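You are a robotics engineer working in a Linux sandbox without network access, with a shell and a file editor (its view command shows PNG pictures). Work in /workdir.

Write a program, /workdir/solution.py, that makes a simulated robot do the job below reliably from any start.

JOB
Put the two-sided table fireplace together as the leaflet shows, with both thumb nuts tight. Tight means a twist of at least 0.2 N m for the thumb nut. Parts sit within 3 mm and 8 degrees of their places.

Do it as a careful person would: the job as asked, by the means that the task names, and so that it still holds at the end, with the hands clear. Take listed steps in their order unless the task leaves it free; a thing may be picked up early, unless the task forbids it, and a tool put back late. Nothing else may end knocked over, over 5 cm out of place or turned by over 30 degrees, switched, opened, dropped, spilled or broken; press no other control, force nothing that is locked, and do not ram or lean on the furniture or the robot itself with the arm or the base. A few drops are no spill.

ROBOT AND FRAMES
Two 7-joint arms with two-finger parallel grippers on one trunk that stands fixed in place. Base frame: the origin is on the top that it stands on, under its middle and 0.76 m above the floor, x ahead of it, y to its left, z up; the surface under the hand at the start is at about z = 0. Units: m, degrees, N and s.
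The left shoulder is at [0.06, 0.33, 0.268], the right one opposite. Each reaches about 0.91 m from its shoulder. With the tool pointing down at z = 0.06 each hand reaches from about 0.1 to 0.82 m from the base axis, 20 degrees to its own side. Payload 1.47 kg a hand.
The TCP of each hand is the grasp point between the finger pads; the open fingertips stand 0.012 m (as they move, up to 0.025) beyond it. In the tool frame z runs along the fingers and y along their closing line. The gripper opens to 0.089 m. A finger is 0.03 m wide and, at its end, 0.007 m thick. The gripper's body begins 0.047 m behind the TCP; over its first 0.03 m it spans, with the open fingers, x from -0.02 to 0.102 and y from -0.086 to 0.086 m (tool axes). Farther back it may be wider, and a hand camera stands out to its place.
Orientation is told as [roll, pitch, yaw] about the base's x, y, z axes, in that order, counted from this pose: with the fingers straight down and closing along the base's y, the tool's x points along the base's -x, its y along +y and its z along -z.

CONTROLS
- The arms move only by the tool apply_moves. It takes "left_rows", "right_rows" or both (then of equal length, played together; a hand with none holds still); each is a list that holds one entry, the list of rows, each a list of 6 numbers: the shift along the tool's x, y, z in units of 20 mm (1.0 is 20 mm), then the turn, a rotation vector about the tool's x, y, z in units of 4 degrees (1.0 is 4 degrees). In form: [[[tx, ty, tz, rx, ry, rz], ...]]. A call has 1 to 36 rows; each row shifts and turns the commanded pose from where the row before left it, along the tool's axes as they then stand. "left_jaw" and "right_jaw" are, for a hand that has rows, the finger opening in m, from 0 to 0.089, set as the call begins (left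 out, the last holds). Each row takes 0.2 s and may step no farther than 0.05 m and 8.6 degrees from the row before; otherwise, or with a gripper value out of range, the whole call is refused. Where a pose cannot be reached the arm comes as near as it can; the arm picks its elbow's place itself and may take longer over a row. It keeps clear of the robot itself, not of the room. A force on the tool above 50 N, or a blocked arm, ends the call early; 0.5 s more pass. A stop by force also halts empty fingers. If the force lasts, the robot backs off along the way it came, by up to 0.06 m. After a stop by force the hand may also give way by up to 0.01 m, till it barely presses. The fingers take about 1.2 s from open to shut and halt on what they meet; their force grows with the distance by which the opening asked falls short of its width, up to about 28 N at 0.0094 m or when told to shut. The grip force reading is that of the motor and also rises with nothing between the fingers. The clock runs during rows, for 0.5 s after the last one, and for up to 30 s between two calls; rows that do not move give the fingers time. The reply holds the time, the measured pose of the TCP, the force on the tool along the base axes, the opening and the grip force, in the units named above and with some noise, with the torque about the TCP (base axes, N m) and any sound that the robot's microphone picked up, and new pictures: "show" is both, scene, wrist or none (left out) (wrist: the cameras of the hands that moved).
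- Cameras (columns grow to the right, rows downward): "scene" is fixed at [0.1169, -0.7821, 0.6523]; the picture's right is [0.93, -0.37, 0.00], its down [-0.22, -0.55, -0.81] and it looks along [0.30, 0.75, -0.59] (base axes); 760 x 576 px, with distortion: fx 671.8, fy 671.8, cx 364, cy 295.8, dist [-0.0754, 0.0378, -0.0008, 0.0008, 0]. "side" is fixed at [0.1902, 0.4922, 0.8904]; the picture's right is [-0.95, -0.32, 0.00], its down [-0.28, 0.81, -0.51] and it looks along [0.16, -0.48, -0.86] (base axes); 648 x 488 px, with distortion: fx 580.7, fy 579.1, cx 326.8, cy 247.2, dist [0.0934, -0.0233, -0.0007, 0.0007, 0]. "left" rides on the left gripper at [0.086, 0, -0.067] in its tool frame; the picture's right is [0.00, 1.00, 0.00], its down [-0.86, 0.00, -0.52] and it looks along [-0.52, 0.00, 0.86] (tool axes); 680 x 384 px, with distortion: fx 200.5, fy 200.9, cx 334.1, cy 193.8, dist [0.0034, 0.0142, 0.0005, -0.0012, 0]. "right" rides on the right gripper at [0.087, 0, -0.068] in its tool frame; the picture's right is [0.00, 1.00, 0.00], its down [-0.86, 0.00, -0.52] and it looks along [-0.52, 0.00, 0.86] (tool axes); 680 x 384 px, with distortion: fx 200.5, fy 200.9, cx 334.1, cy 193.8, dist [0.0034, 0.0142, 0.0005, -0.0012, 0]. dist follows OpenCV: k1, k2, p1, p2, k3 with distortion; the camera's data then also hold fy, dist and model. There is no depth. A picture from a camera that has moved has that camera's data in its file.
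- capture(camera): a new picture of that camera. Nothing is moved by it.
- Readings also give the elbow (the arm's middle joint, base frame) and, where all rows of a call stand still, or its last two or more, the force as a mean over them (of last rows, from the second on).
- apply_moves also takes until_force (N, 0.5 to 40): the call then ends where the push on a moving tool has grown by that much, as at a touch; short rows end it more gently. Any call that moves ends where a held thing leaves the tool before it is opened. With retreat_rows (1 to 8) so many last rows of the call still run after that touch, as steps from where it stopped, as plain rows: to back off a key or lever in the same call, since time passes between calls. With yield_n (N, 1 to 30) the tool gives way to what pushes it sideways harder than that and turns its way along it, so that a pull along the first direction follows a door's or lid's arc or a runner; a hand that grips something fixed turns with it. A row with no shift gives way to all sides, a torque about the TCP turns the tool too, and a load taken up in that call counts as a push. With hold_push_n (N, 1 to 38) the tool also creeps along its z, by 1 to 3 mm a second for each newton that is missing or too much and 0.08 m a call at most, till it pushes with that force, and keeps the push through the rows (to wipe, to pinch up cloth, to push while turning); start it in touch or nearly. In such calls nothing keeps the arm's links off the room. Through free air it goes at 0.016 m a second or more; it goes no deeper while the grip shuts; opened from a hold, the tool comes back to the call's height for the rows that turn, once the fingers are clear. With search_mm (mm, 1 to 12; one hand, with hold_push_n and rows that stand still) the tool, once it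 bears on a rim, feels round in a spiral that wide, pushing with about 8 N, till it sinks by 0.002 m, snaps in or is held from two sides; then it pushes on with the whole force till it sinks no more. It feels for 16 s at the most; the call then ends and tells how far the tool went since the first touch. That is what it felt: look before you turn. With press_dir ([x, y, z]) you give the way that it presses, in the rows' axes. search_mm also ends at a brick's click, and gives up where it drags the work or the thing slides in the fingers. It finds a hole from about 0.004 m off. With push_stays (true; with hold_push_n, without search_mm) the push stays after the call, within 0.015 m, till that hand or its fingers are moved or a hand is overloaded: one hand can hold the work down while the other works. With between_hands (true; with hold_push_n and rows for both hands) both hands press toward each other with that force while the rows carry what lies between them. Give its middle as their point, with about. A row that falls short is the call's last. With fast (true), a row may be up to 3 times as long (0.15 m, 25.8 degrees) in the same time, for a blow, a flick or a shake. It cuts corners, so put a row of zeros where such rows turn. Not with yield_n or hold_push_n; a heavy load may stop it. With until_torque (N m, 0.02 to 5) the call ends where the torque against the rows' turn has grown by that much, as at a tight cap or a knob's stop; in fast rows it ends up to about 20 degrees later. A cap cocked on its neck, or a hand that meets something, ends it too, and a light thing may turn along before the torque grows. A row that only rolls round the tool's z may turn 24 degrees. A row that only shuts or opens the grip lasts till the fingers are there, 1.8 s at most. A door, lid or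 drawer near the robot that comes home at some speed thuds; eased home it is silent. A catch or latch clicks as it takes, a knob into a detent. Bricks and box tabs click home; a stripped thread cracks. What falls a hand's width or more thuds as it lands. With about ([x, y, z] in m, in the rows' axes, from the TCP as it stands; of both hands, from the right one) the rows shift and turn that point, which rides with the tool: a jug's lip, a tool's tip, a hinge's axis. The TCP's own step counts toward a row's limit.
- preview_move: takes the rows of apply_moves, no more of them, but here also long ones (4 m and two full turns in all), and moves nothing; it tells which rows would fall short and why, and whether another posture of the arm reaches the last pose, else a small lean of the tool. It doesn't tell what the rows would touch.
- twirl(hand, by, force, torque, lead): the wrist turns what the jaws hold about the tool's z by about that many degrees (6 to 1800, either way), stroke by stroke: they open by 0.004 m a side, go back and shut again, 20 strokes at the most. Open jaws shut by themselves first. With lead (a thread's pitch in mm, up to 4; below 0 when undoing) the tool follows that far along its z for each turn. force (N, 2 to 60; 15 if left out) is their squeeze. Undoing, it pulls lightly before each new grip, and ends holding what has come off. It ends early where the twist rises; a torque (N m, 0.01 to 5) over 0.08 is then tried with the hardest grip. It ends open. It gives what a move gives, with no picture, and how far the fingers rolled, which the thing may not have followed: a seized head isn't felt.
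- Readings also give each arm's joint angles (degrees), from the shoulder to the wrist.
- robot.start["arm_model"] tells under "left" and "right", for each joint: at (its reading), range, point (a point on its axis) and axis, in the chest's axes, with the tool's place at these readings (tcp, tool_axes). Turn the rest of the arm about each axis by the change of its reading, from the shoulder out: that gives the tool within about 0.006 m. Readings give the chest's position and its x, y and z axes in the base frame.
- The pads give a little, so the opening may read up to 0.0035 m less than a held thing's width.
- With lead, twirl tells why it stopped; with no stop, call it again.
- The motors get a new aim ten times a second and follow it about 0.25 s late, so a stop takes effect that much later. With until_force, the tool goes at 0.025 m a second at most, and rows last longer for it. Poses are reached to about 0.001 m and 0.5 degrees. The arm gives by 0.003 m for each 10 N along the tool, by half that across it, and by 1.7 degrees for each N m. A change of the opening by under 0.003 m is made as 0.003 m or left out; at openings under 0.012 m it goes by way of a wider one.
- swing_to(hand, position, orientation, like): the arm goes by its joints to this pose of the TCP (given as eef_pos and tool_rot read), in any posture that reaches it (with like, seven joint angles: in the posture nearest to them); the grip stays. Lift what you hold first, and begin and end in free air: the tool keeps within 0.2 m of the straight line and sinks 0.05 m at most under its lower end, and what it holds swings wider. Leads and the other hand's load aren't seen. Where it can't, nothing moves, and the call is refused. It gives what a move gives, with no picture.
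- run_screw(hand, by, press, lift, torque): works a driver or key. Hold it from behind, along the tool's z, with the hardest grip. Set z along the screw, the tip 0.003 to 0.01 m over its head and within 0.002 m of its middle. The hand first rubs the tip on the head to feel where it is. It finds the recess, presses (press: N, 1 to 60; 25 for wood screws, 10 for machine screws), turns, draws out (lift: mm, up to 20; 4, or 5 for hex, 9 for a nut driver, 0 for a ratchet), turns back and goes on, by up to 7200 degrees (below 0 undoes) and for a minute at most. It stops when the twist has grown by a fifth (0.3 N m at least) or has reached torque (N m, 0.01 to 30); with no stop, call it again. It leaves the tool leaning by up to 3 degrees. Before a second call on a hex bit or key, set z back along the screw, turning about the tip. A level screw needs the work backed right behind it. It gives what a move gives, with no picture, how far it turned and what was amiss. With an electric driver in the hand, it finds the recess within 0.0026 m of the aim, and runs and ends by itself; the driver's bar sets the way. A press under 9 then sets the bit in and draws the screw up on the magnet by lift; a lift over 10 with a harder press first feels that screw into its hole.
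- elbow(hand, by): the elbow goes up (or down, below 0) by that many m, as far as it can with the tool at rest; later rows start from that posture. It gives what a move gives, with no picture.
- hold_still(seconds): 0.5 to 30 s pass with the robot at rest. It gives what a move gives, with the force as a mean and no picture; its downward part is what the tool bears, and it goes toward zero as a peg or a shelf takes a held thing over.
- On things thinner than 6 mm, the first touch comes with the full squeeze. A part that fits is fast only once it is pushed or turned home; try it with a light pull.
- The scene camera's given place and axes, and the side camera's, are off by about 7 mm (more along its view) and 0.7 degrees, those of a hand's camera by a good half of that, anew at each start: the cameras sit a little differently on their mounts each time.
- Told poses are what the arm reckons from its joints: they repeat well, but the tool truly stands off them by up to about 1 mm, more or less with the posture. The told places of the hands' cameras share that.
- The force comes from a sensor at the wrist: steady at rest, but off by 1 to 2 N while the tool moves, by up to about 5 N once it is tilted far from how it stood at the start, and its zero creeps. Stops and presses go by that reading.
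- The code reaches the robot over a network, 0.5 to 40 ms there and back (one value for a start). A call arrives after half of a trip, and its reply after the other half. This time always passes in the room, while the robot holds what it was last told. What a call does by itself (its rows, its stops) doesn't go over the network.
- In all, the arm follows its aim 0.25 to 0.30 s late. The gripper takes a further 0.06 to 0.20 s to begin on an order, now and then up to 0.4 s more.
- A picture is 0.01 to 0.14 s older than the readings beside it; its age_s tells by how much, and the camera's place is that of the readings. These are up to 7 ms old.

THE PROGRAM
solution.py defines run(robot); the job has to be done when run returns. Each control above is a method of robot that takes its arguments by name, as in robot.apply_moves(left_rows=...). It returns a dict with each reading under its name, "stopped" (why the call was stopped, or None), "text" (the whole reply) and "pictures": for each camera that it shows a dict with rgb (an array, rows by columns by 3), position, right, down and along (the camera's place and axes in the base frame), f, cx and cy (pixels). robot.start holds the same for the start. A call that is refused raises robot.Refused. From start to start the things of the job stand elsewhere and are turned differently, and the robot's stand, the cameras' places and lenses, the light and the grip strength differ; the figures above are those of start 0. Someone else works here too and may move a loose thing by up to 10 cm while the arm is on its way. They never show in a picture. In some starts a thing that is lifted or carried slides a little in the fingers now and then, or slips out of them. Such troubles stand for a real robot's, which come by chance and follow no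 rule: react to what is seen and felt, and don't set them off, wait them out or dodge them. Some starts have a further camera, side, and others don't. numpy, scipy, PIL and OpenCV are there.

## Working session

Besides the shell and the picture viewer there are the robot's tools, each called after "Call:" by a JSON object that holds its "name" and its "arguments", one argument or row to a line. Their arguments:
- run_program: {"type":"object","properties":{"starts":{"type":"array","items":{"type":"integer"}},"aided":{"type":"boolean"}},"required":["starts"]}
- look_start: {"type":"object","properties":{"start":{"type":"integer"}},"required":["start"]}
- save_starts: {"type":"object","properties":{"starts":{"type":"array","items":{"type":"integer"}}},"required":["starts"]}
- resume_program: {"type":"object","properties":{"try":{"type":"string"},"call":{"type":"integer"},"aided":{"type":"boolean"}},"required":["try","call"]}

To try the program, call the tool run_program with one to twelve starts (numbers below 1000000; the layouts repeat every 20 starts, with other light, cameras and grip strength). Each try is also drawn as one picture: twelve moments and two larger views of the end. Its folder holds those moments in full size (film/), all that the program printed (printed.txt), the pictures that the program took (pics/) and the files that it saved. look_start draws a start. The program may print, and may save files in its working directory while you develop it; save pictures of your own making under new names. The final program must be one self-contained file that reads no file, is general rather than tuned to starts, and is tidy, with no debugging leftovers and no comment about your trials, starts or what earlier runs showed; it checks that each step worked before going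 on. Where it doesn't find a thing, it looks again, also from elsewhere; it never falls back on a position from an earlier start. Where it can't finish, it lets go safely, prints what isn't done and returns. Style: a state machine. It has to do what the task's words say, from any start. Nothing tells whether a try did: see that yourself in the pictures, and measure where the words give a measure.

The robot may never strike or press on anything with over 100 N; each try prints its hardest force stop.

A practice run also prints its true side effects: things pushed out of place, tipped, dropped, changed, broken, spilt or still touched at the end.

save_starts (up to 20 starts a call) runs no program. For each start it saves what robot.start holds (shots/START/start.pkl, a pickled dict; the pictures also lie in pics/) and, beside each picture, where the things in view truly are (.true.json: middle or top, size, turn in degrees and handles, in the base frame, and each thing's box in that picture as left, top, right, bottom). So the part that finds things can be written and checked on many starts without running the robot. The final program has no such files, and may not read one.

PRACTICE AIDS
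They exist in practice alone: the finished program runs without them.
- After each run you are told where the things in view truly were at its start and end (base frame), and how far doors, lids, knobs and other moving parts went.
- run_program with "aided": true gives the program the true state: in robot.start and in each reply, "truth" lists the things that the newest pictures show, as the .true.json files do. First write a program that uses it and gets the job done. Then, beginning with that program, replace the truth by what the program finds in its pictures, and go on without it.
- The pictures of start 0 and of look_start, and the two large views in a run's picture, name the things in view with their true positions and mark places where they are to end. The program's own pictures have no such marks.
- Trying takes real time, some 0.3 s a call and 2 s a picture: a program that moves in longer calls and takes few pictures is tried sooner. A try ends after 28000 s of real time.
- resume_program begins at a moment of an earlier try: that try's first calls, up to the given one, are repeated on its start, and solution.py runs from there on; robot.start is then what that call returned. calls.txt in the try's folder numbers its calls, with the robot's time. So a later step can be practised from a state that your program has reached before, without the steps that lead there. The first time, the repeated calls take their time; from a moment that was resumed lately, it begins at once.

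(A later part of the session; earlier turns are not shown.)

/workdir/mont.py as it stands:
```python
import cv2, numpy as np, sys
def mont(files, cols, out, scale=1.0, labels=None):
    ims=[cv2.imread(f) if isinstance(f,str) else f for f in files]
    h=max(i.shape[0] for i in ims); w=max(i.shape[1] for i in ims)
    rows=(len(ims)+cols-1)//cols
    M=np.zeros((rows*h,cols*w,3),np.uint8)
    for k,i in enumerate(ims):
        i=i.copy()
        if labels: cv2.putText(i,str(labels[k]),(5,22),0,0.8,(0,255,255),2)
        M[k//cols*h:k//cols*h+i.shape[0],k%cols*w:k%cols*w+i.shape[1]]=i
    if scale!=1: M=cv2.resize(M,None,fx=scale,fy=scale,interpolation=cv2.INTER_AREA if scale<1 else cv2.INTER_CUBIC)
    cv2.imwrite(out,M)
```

```bash
cd /workdir; ls runs runs/*start0 runs/002_start0/pics | head -80; cat runs/002_start0/printed.txt | cut -c1-400 | head -50; cat runs/002_start0/calls.txt | cut -c1-200 | head
```

```text
runs:
002_start0

runs/002_start0:
calls.txt
film
film.png
log.pkl
pics
printed.txt
solution.py

runs/002_start0/pics:
000_left.json
000_left.png
000_right.json
000_right.png
000_scene.json
000_scene.png
000_side.json
000_side.png
002_left.json
002_left.png
003_left.json
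003_left.png
005_left.json
005_left.png
006_left.json
006_left.png
007_left.json
007_left.png
009_left.json
009_left.png
010_left.json
010_left.png
013_left.json
013_left.png
014_left.json
014_left.png
015_left.json
015_left.png
017_left.json
017_left.png
018_left.json
018_left.png
019_left.json
019_left.png
022_left.json
022_left.png
023_left.json
023_left.png
024_left.json
024_left.png
026_left.json
026_left.png
027_right.json
027_right.png
028_right.json
028_right.png
031_right.json
031_right.png
032_right.json
032_right.png
033_right.json
033_right.png
035_right.json
035_right.png
036_right.json
036_right.png
037_right.json
037_right.png
039_right.json
039_right.png
039_scene.json
039_scene.png
/workdir/runs/002_start0 ['.link', 'solution.py', 'printed.txt', 'pics'] 2 3.13.15 (main, Aug  5 2026, 12:25:43) [GCC 15.3.0]
right 7 err [ 0.  -0.6 -0.1] [ 0.1 -0.  -0.2] None 2.0 1.8 [38.3, -44.9, -29.7, 136.8, -20.5, 84.5, -161.4] [-0.1, 0.0, -0.1]
left 8 err [21.4  0.  29.6] [-0.   4.4  0.1] None 4.5 2.9 [95.6, -115.9, -50.8, 181.4, -78.7, 115.4, -95.4] [0.3, 0.5, -0.2]
t: 4.5
left_eef_pos: [0.2663, 0.233, 0.1403]
left_tool_rot: [0.0, -25.6, 0.1]
left_ft_force: [0.3, 0.5, -0.2]
left_moment: [-0.07, 0.02, -0.03]
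left_grip_width: 0.0888
left_grasp_force: 0.0
left_joint angles: [95.6, -115.9, -50.8, 181.4, -78.7, 115.4, -95.4]
left_elbow: [0.1279, 0.6031, 0.17]
left hand out of reach, approached as far as the arm can: row 7 (row 7: joint 2, 4 at its end (1 is at the shoulder); short by 0.037 m and 5.0 degrees)
right_eef_pos: [0.3502, -0.3503, 0.3001]
right_tool_rot: [0.0, 0.0, -0.2]
right_ft_force: [-0.2, 0.0, 0.0]
right_moment: [0.0, -0.03, 0.0]
right_grip_width: 0.0888
right_grasp_force: 0.0
right_joint angles: [38.4, -44.9, -29.7, 136.8, -20.5, 84.5, -161.4]
right_elbow: [-0.061, -0.4591, 0.5082]
left joints allow a turn about the tool's z of: [80.0, -270.0]
the left forearm leant on something, up to 4 N
chest position: [0.0001, 0.0, 0.2679]
chest axes: [[1.0, -0.0003, 0.0], [0.0003, 1.0, 0.0], [0.0, 0.0, 1.0]] dict_keys(['stopped', 'text', 't', 'left_eef_pos', 'left_tool_rot', 'left_ft_force', 'left_moment', 'left_grip_width', 'left_grasp_force', 'left_joint angles', 'left_elbow', 'left hand out of reach, approached as far as the arm can', 'right_eef_pos', 'right_tool_rot', 'right_ft_force', 'right_moment', 'right_grip_width', 'right
left 3 err [ 0.7  1.4 -0.3] [0.19 0.1  0.25] None 5.6 1.9 [89.5, -100.9, -71.7, 171.7, -88.5, 100.9, -101.5] [-0.3, 0.4, 0.1]
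left 6 err [-0.1 -1.2  0.4] [ 0.3  0.1 -0.2] None 7.4 4.1 [114.9, -89.3, -76.3, 130.0, -80.6, 100.4, -114.4] [0.1, 0.1, -0.1]
left 5 err [-0.  -0.3 -0.1] [-0.35 -0.1  -0.1 ] None 8.9 2.5 [94.7, -92.7, -83.6, 160.6, -113.8, 86.5, -105.0] [0.4, 0.4, -0.2]
left 8 err [-0.3  0.3 -0.2] [0.14 0.14 0.23] None 11.1 3.6 [118.0, -90.0, -75.4, 135.5, -88.4, 105.2, -62.3] [0.0, 0.3, -0.5]
left 7 err [ 0.2  0.2 -0.1] [ 0.1 -0.1 -0.2] None 13.1 106.4 [116.0, -92.6, -75.2, 129.5, -82.6, 103.1, -24.2] [0.0, 0.3, -0.1]
left 5 err [ 0.7 -0.1 -0.4] [ 0.   -0.09  0.25] None 14.6 51.0 [143.6, -76.9, -85.4, 115.8, -82.0, 117.9, -11.4] [-0.2, 0.1, 0.4]
left 6 err [-0.6  0.7  0.6] [ 0.1 -0.  -0.3] None 16.4 33.9 [125.3, -82.7, -53.6, 121.3, -62.6, 116.0, -14.8] [0.1, 0.0, -0.6]
left 7 err [ 1.4 -0.6  0.7] [-0.3 -0.1  0.3] None 18.4 58.8 [160.6, -73.5, -72.3, 102.9, -69.6, 102.4, -1.3] [-0.1, 0.1, 0.1]
left 7 err [-0.6  0.2  0.4] [-0.21  0.21 -0.3 ] None 20.3 46.2 [167.3, -75.8, -70.0, 100.5, -71.5, 106.1, -42.3] [-0.2, 0.2, -0.2]
left 7 err [-0.4  0.2 -0.3] [ 0.   0.  -0.1] None 22.3 46.3 [164.1, -81.1, -66.7, 106.0, -74.3, 109.5, -85.5] [0.2, 0.0, -0.1]
left 5 err [ 0.6 -0.3  0.3] [ 0.17 -0.    0.  ] None 23.9 35.9 [161.3, -74.6, -71.8, 131.7, -94.2, 105.3, -68.5] [-0.1, 0.3, -0.1]
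left 4 err [-0.5  0.5  0.1] [0.09 0.   0.05] None 25.2 32.9 [139.7, -80.8, -62.7, 141.7, -92.6, 105.8, -80.7] [0.1, 0.3, -0.3]
left 5 err [0.  0.2 0.4] [-0.2  0.1  0.2] None 26.8 36.0 [147.0, -84.1, -63.4, 115.2, -72.3, 110.9, -92.9] [0.3, 0.3, -0.3]
left 8 err [-0.3 -0.4  0.5] [ 0.3 -0.1  0.2] None 29.0 29.4 [115.5, -93.6, -38.1, 129.1, -54.3, 130.7, -103.5] [-0.3, 0.2, 0.1]
left 7 err [ 0.8 -0.9  0.6] [ 0.3 -0.1 -0.3] None 30.9 46.6 [115.7, -93.6, -38.2, 129.0, -54.4, 130.7, -104.0] [-0.2, 0.2, -0.5]
left 7 err [-0.4  0.2 -0.5] [-0.3  0.1  0.1] None 32.9 29.2 [115.2, -94.1, -38.2, 129.2, -54.2, 130.5, -103.7] [0.0, 0.0, -0.6]
left 7 err [-0.5  0.1  0.6] [0.1 0.  0.1] None 34.8 28.6 [115.3, -93.7, -38.2, 129.1, -54.2, 130.6, -103.7] [0.0, -0.1, -0.4]
left 7 err [ 0.6 -0.1 -0.7] [0.1 0.  0.1] None 36.8 25.6 [115.3, -93.7, -38.3, 129.2, -54.5, 130.5, -103.8] [0.0, -0.2, -0.5]
right 6 err [ 7.5 -5.8 15.2] [0.18 3.2  0.1 ] None 38.8 14.6 [54.6, -111.4, -40.6, 181.2, -62.1, 94.0, -129.3] [0.0, -0.4, -0.3]
right 4 err [ 18.7 -52.2  89.4] [ 0.09  3.3  -0.05] None 39.5 14.5 [61.5, -116.0, -42.7, 181.1, -66.2, 100.9, -125.2] [-0.1, -0.5, -0.5]
right 5 err [1.4 0.4 0.2] [-0.2  0.  -0.1] None 41.3 4.6 [85.7, -78.3, -55.7, 146.5, -54.9, 98.0, -121.6] [-0.3, -0.4, -0.2]
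right 4 err [-1.1  0.6 -0.6] [0.1 0.  0.3] None 42.6 20.8 [106.3, -67.9, -66.4, 131.0, -58.1, 91.9, -117.8] [0.1, -0.7, -0.2]
right 7 err [ 0.1 -0.6  0.4] [-0.14  0.   -0.3 ] None 44.6 16.9 [101.5, -59.1, -67.7, 130.9, -52.9, 84.9, -77.8] [0.0, -0.3, -0.2]
right 7 err [ 0.2 -0.2  0.4] [-0.   0.1  0.4] None 46.5 17.6 [101.6, -48.3, -71.0, 129.1, -46.5, 76.7, -37.7] [0.1, -0.6, -0.4]
right 5 err [-0.3  0.3 -0.8] [-0.   -0.17  0.  ] None 48.1 21.2 [116.7, -27.2, -79.1, 136.0, -48.2, 81.3, -24.3] [0.3, -0.5, -0.2]
1 2.0 s apply_moves
2 4.5 s apply_moves
3 5.6 s apply_moves
4 7.4 s apply_moves
5 8.9 s apply_moves
6 11.1 s apply_moves
7 13.1 s apply_moves
8 14.6 s apply_moves
9 16.4 s apply_moves
10 18.4 s apply_moves
```

View /workdir/runs/002_start0/film.png

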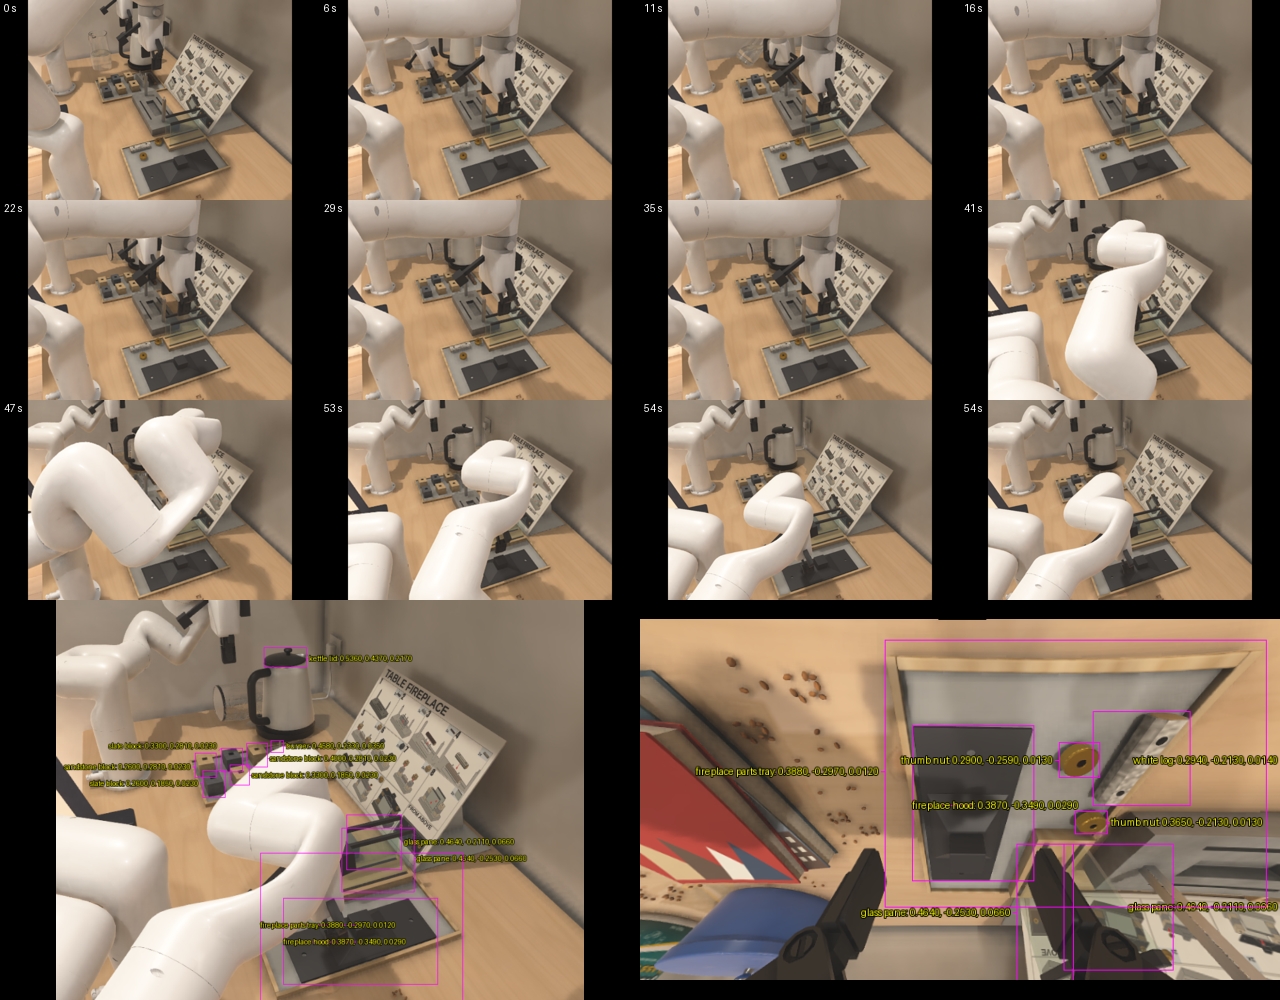

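```bash
cd /workdir
python3 -c "
from mont import *
import pickle
L=pickle.load(open('runs/002_start0/log.pkl','rb'))
ims=[]
for i,r in enumerate(L):
    for c,p in r['pictures'].items(): print(i,c,p['position'],end=' | ')
g=lambda i,c: cv2.resize(L[i]['pictures'][c]['rgb'][:,:,::-1],None,fx=1.4,fy=1.4,interpolation=cv2.INTER_CUBIC)
mont([g(i,'left') for i in (1,2,3,4,5,6)],2,'v/a.png',1,[1,2,3,4,5,6])
mont([g(i,'left') for i in (9,10,11,12,13,14)],2,'v/b.png',1,[9,10,11,12,13,14])
mont([g(i,'right') for i in (21,23,24,25,26,27)],2,'v/c.png',1,[21,23,24,25,26,27])
print(L[3]['truth'][:2])
"
```

```text
1 left [0.1598 0.2328 0.1644] | 2 left [0.2078 0.2338 0.1383] | 3 left [0.3817 0.2315 0.1771] | 4 left [0.3297 0.2329 0.1075] | 5 left [0.3911 0.1535 0.1582] | 6 left [0.4701 0.1444 0.1761] | 7 left [0.4714 0.0835 0.1123] | 9 left [ 0.422  -0.1146  0.2902] | 10 left [ 0.3348 -0.119   0.2986] | 11 left [ 0.3051 -0.0344  0.2886] | 12 left [ 0.245  -0.0354  0.1971] | 13 left [0.288  0.0655 0.2229] | 14 left [0.3368 0.0649 0.2883] | 16 left [0.2647 0.2993 0.3685] | 17 left [0.2642 0.3004 0.3675] | 18 left [0.2637 0.2998 0.3681] | 19 left [0.2645 0.2995 0.3673] | 20 right [ 0.1797 -0.3069  0.1962] | 21 right [ 0.1789 -0.3031  0.1926] | 23 right [ 0.3445 -0.2312  0.2711] | 24 right [ 0.3766 -0.1773  0.2718] | 25 right [ 0.4499 -0.1362  0.2692] | 26 right [ 0.39   -0.1216  0.1542] | 27 right [ 0.3902 -0.2152  0.2536] | 28 right [ 0.2648 -0.351   0.2351] | 29 scene [ 0.1169 -0.7821  0.6523] | 29 right [ 0.2167 -0.361   0.159 ] | [{'name': 'burner', 'centre': [0.458, 0.233, 0.035], 'size': [0.11, 0.034, 0.06], 'yaw': -88.0, 'tilt': 0, 'foot_top_z': [0.005, 0.065]}, {'name': 'brown log', 'centre': [0.516, 0.233, 0.014], 'size': [0.1, 0.02, 0.018], 'yaw': -92.0, 'tilt': 0, 'foot_top_z':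 [0.005, 0.023]}]
```

View /workdir/v/a.png

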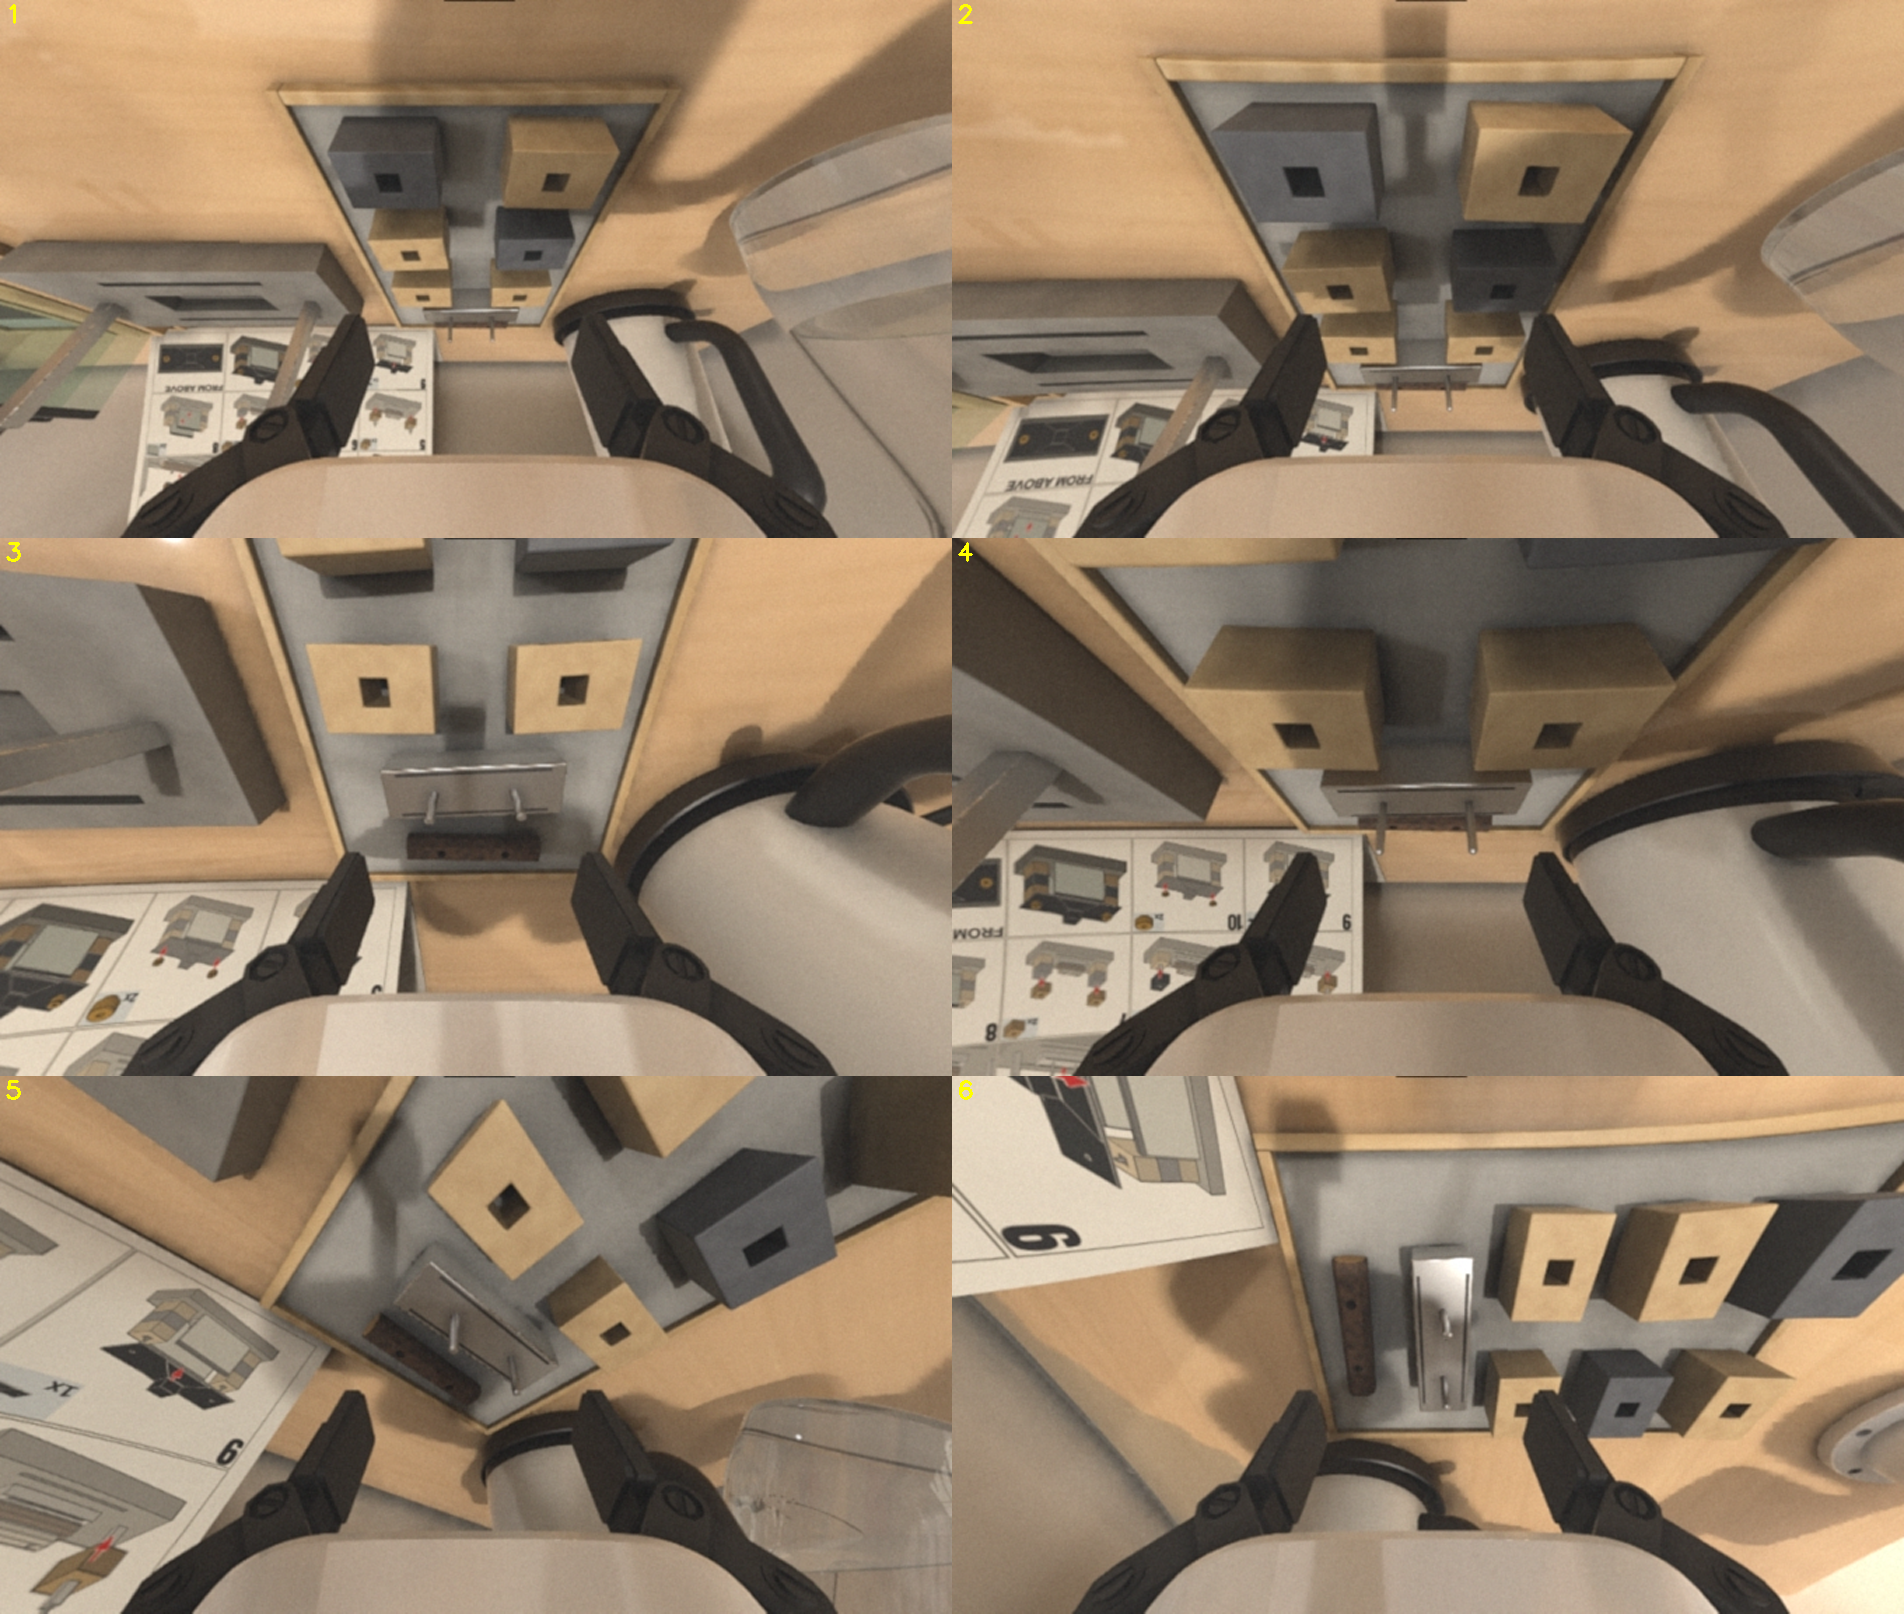

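View /workdir/v/b.png

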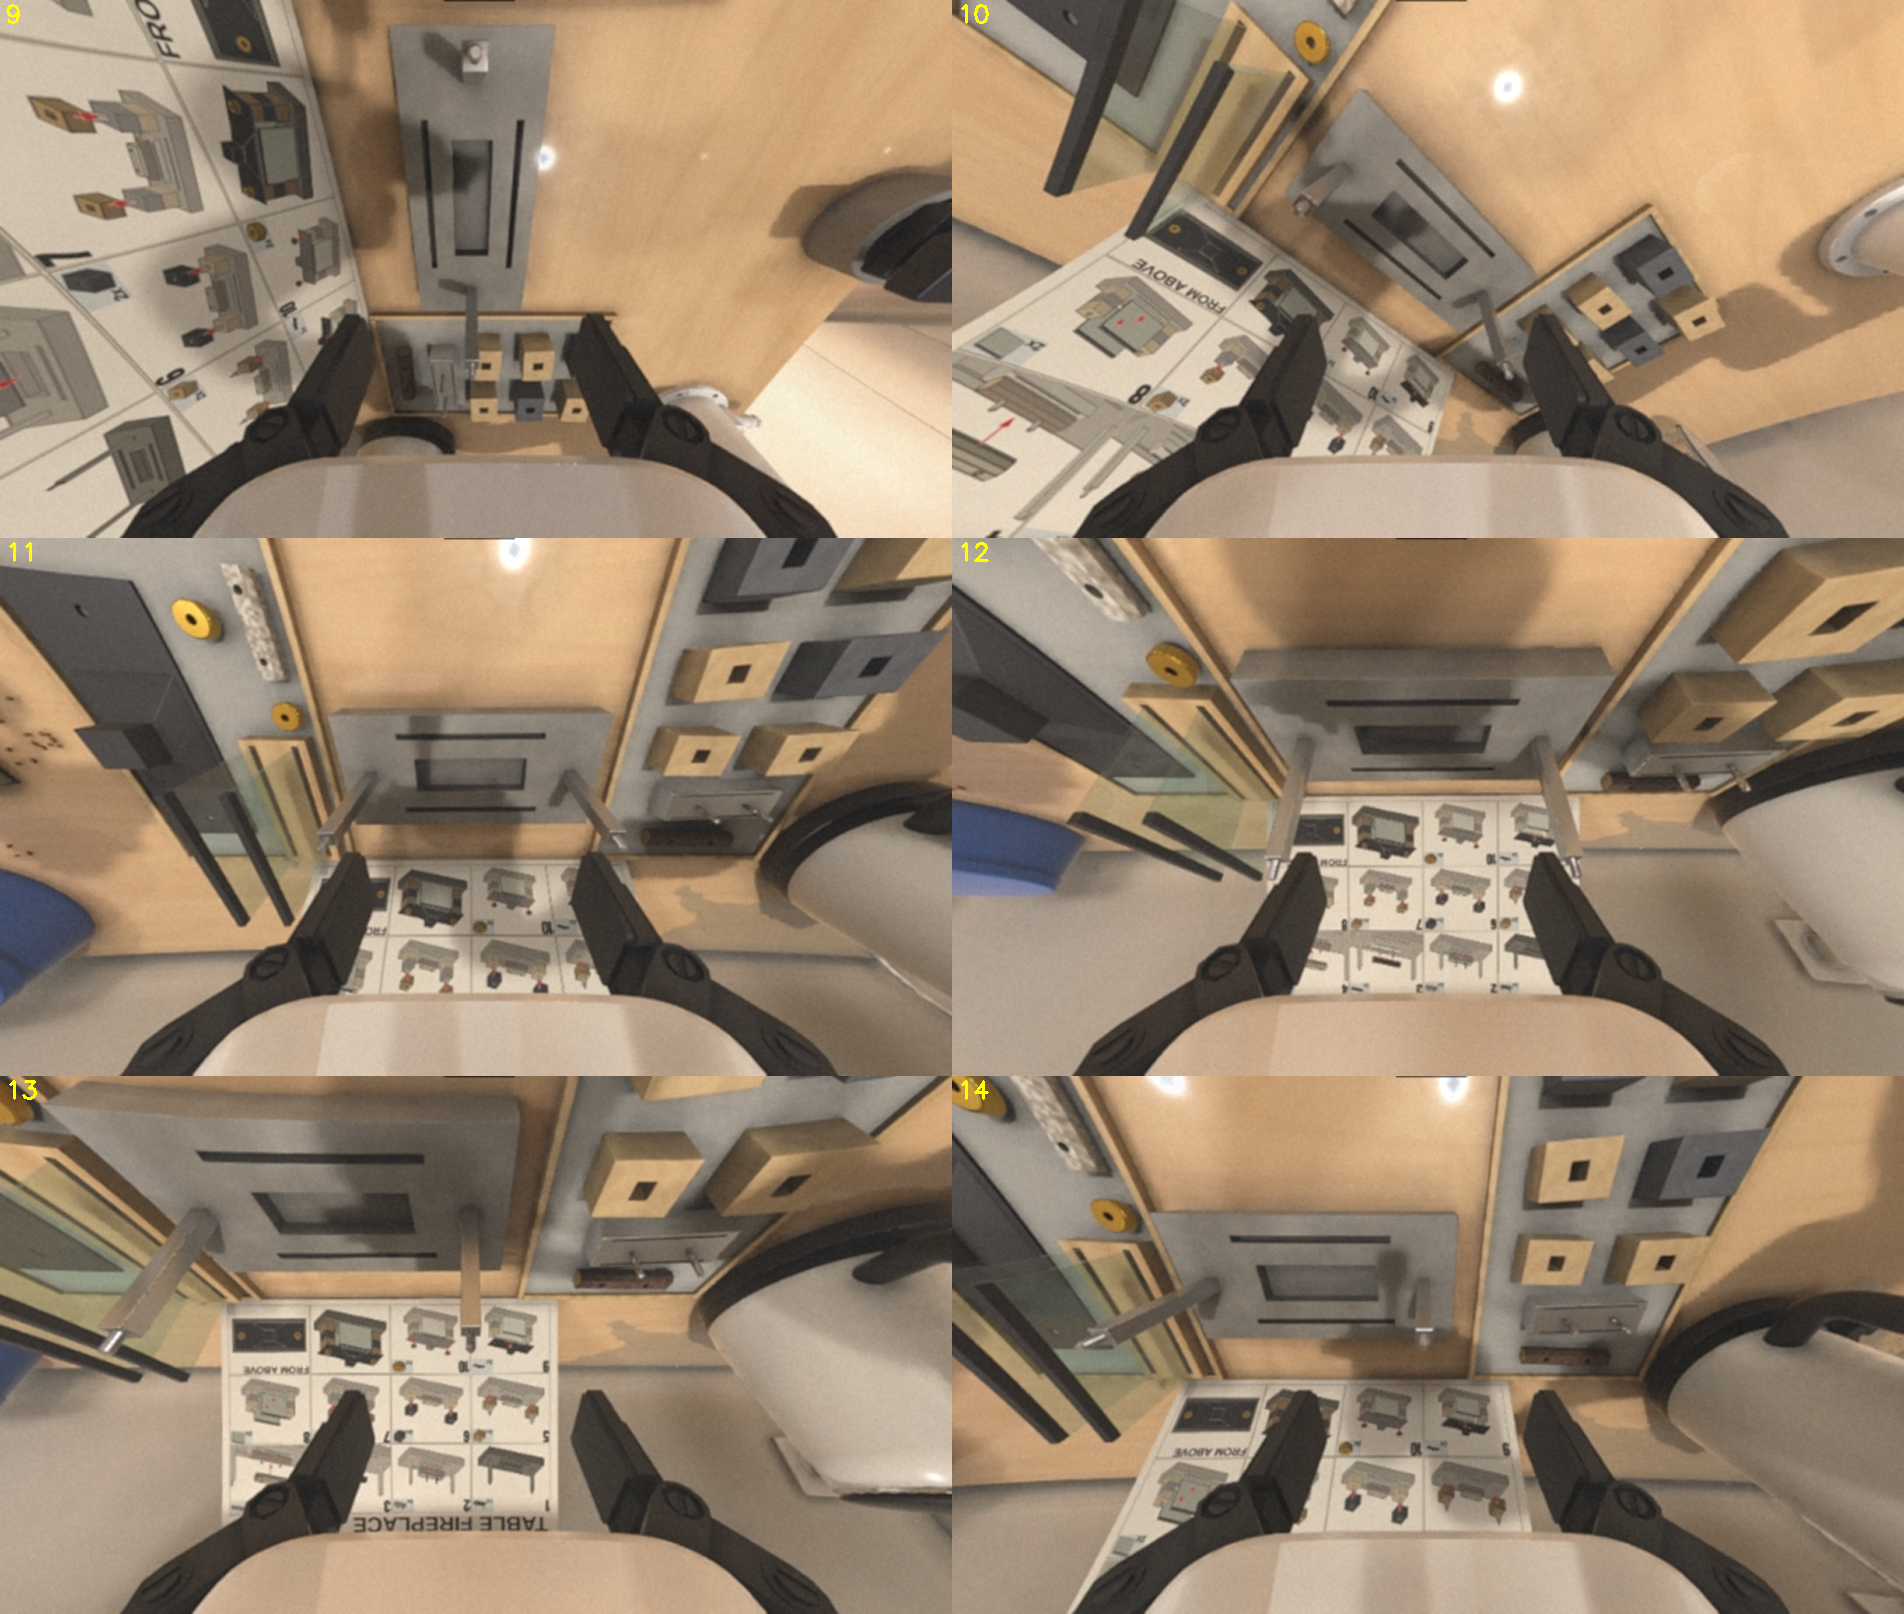

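View /workdir/v/c.png

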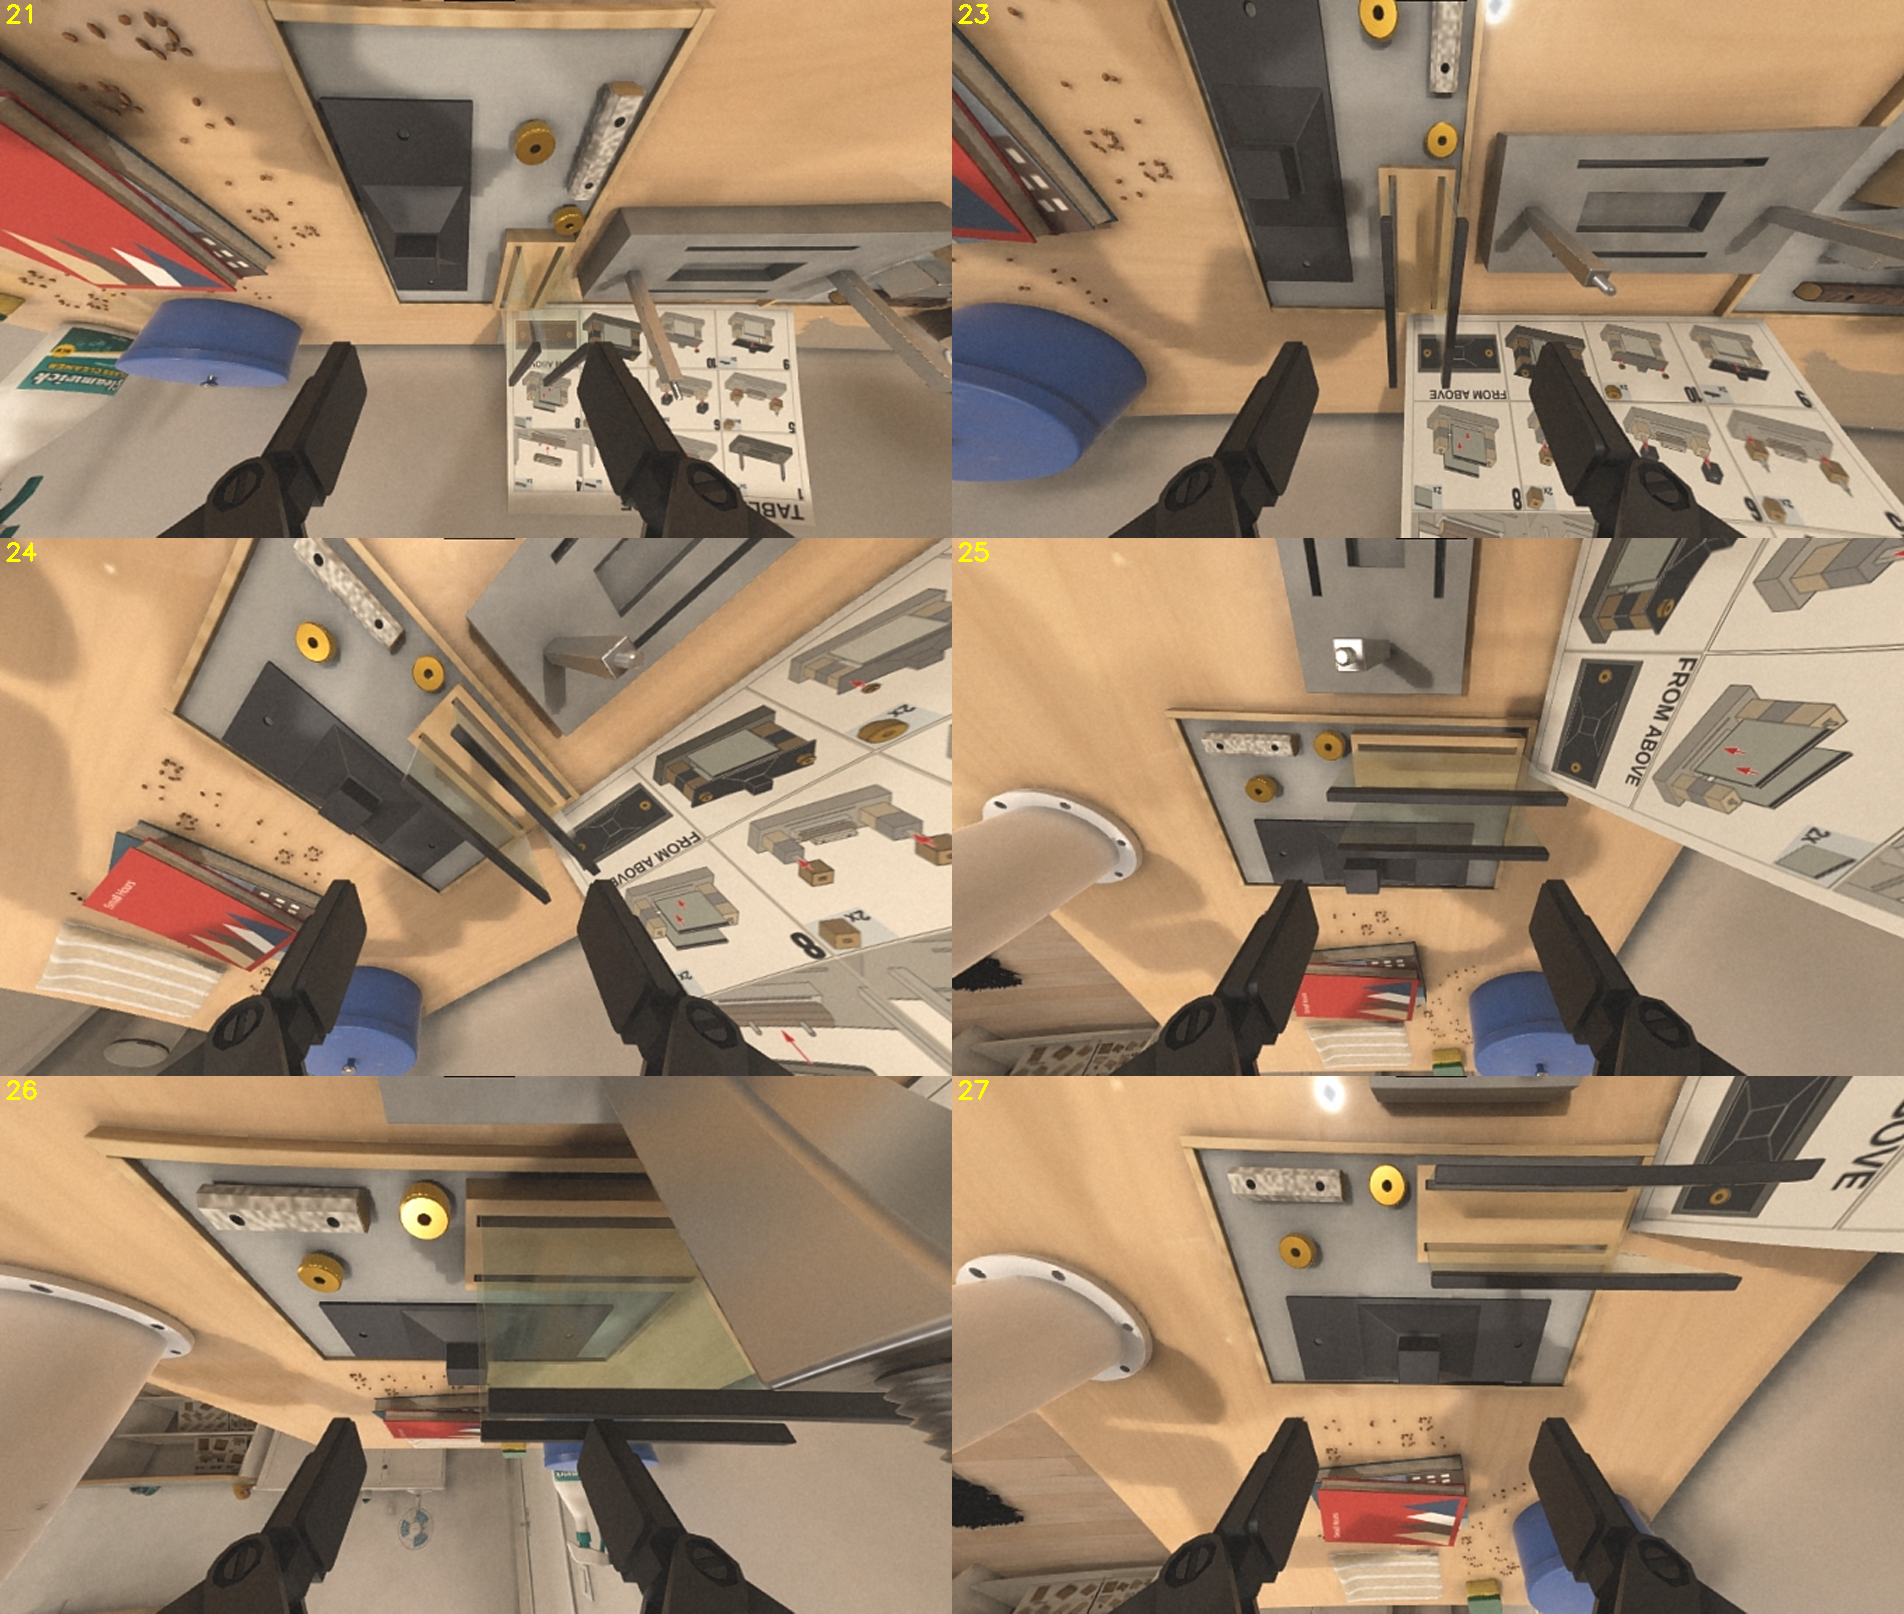

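```bash
cd /workdir; cat > dv.py <<'E'
"""dev helpers: rectified views"""
import cv2, numpy as np, pickle
from mont import mont
from scipy.spatial.transform import Rotation as Rot
def proj(p,P,corr=None):
    A=np.stack([p['right'],p['down'],p['along']],1); A=Rot.from_matrix(A).as_matrix(); c=np.array(p['position'])
    if corr is not None:
        c=c+A@corr[:3]; A=A@Rot.from_rotvec(corr[3:]).as_matrix()
    q=(P-c)@A; x=q[...,0]/q[...,2]; y=q[...,1]/q[...,2]
    k1,k2,p1,p2,_=p['dist']; r=x*x+y*y; s=1+k1*r+k2*r*r
    return np.stack([p['f']*(x*s+2*p1*x*y+p2*(r+2*x*x))+p['cx'],p['fy']*(y*s+p1*(r+2*y*y)+2*p2*x*y)+p['cy']],-1)
def ortho(p,c,z,w,h,res=0.0003,corr=None,grid=0.01,gain=1):
    ys=c[1]+np.arange(w/2,-w/2,-res); xs=c[0]+np.arange(h/2,-h/2,-res)
    Y,X=np.meshgrid(ys,xs); uv=proj(p,np.stack([X,Y,X*0+z],-1),corr).astype('f4')
    im=cv2.convertScaleAbs(cv2.remap(p['rgb'][:,:,::-1].copy(),uv[...,0],uv[...,1],cv2.INTER_CUBIC),alpha=gain)
    if grid:
        for a in np.arange(-30,31)*grid:
            for b in np.arange(-30,31)*grid:
                cv2.circle(im,(int(round((w/2-a)/res)),int(round((h/2-b)/res))),2 if a==0 or b==0 else 1,(0,0,255) if a==0 or b==0 else (0,255,0),-1)
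    return im
def crop(p,P,r=40,k=6,gain=1):
    u,v=np.round(proj(p,np.array(P,float))).astype(int)
    im=cv2.getRectSubPix(p['rgb'][:,:,::-1].copy(),(2*r+1,2*r+1),(float(u),float(v)))
    return cv2.convertScaleAbs(cv2.resize(im,None,fx=k,fy=k,interpolation=cv2.INTER_CUBIC),alpha=gain)
E
python3 -c "
from dv import *
L=pickle.load(open('runs/002_start0/log.pkl','rb'))
g=lambda i: L[i]['pictures']['left' if i<20 else 'right']
ims=[crop(g(3),[.458,.233,.03],75,3),crop(g(6),[.48,.233,.03],75,3),crop(g(4),[.458,.233,.04],75,3),crop(g(5),[.48,.233,.03],75,3),
crop(g(26),[.32,-.22,.02],75,3),crop(g(25),[.42,-.135,.14],37,6),crop(g(23),[.42,-.135,.14],37,6),crop(g(23),[.516,.2,.02],37,6,1.5),
crop(g(27),[.387,-.349,.02],75,3,2),crop(g(21),[.387,-.349,.02],75,3,2),crop(g(24),[.387,-.349,.02],75,3,2),crop(g(28),[.387,-.349,.02],75,3,2)]
mont(ims,4,'v/a.png')
a=g(25)['rgb'][:,:,::-1]; b=g(24)['rgb'][:,:,::-1]
mont([cv2.resize(a[0:240,420:680],None,fx=3,fy=3,interpolation=cv2.INTER_CUBIC),cv2.resize(b[60:340,400:680],None,fx=3,fy=3,interpolation=cv2.INTER_CUBIC)],2,'v/b.png')
"
```

```text
(no output)
```

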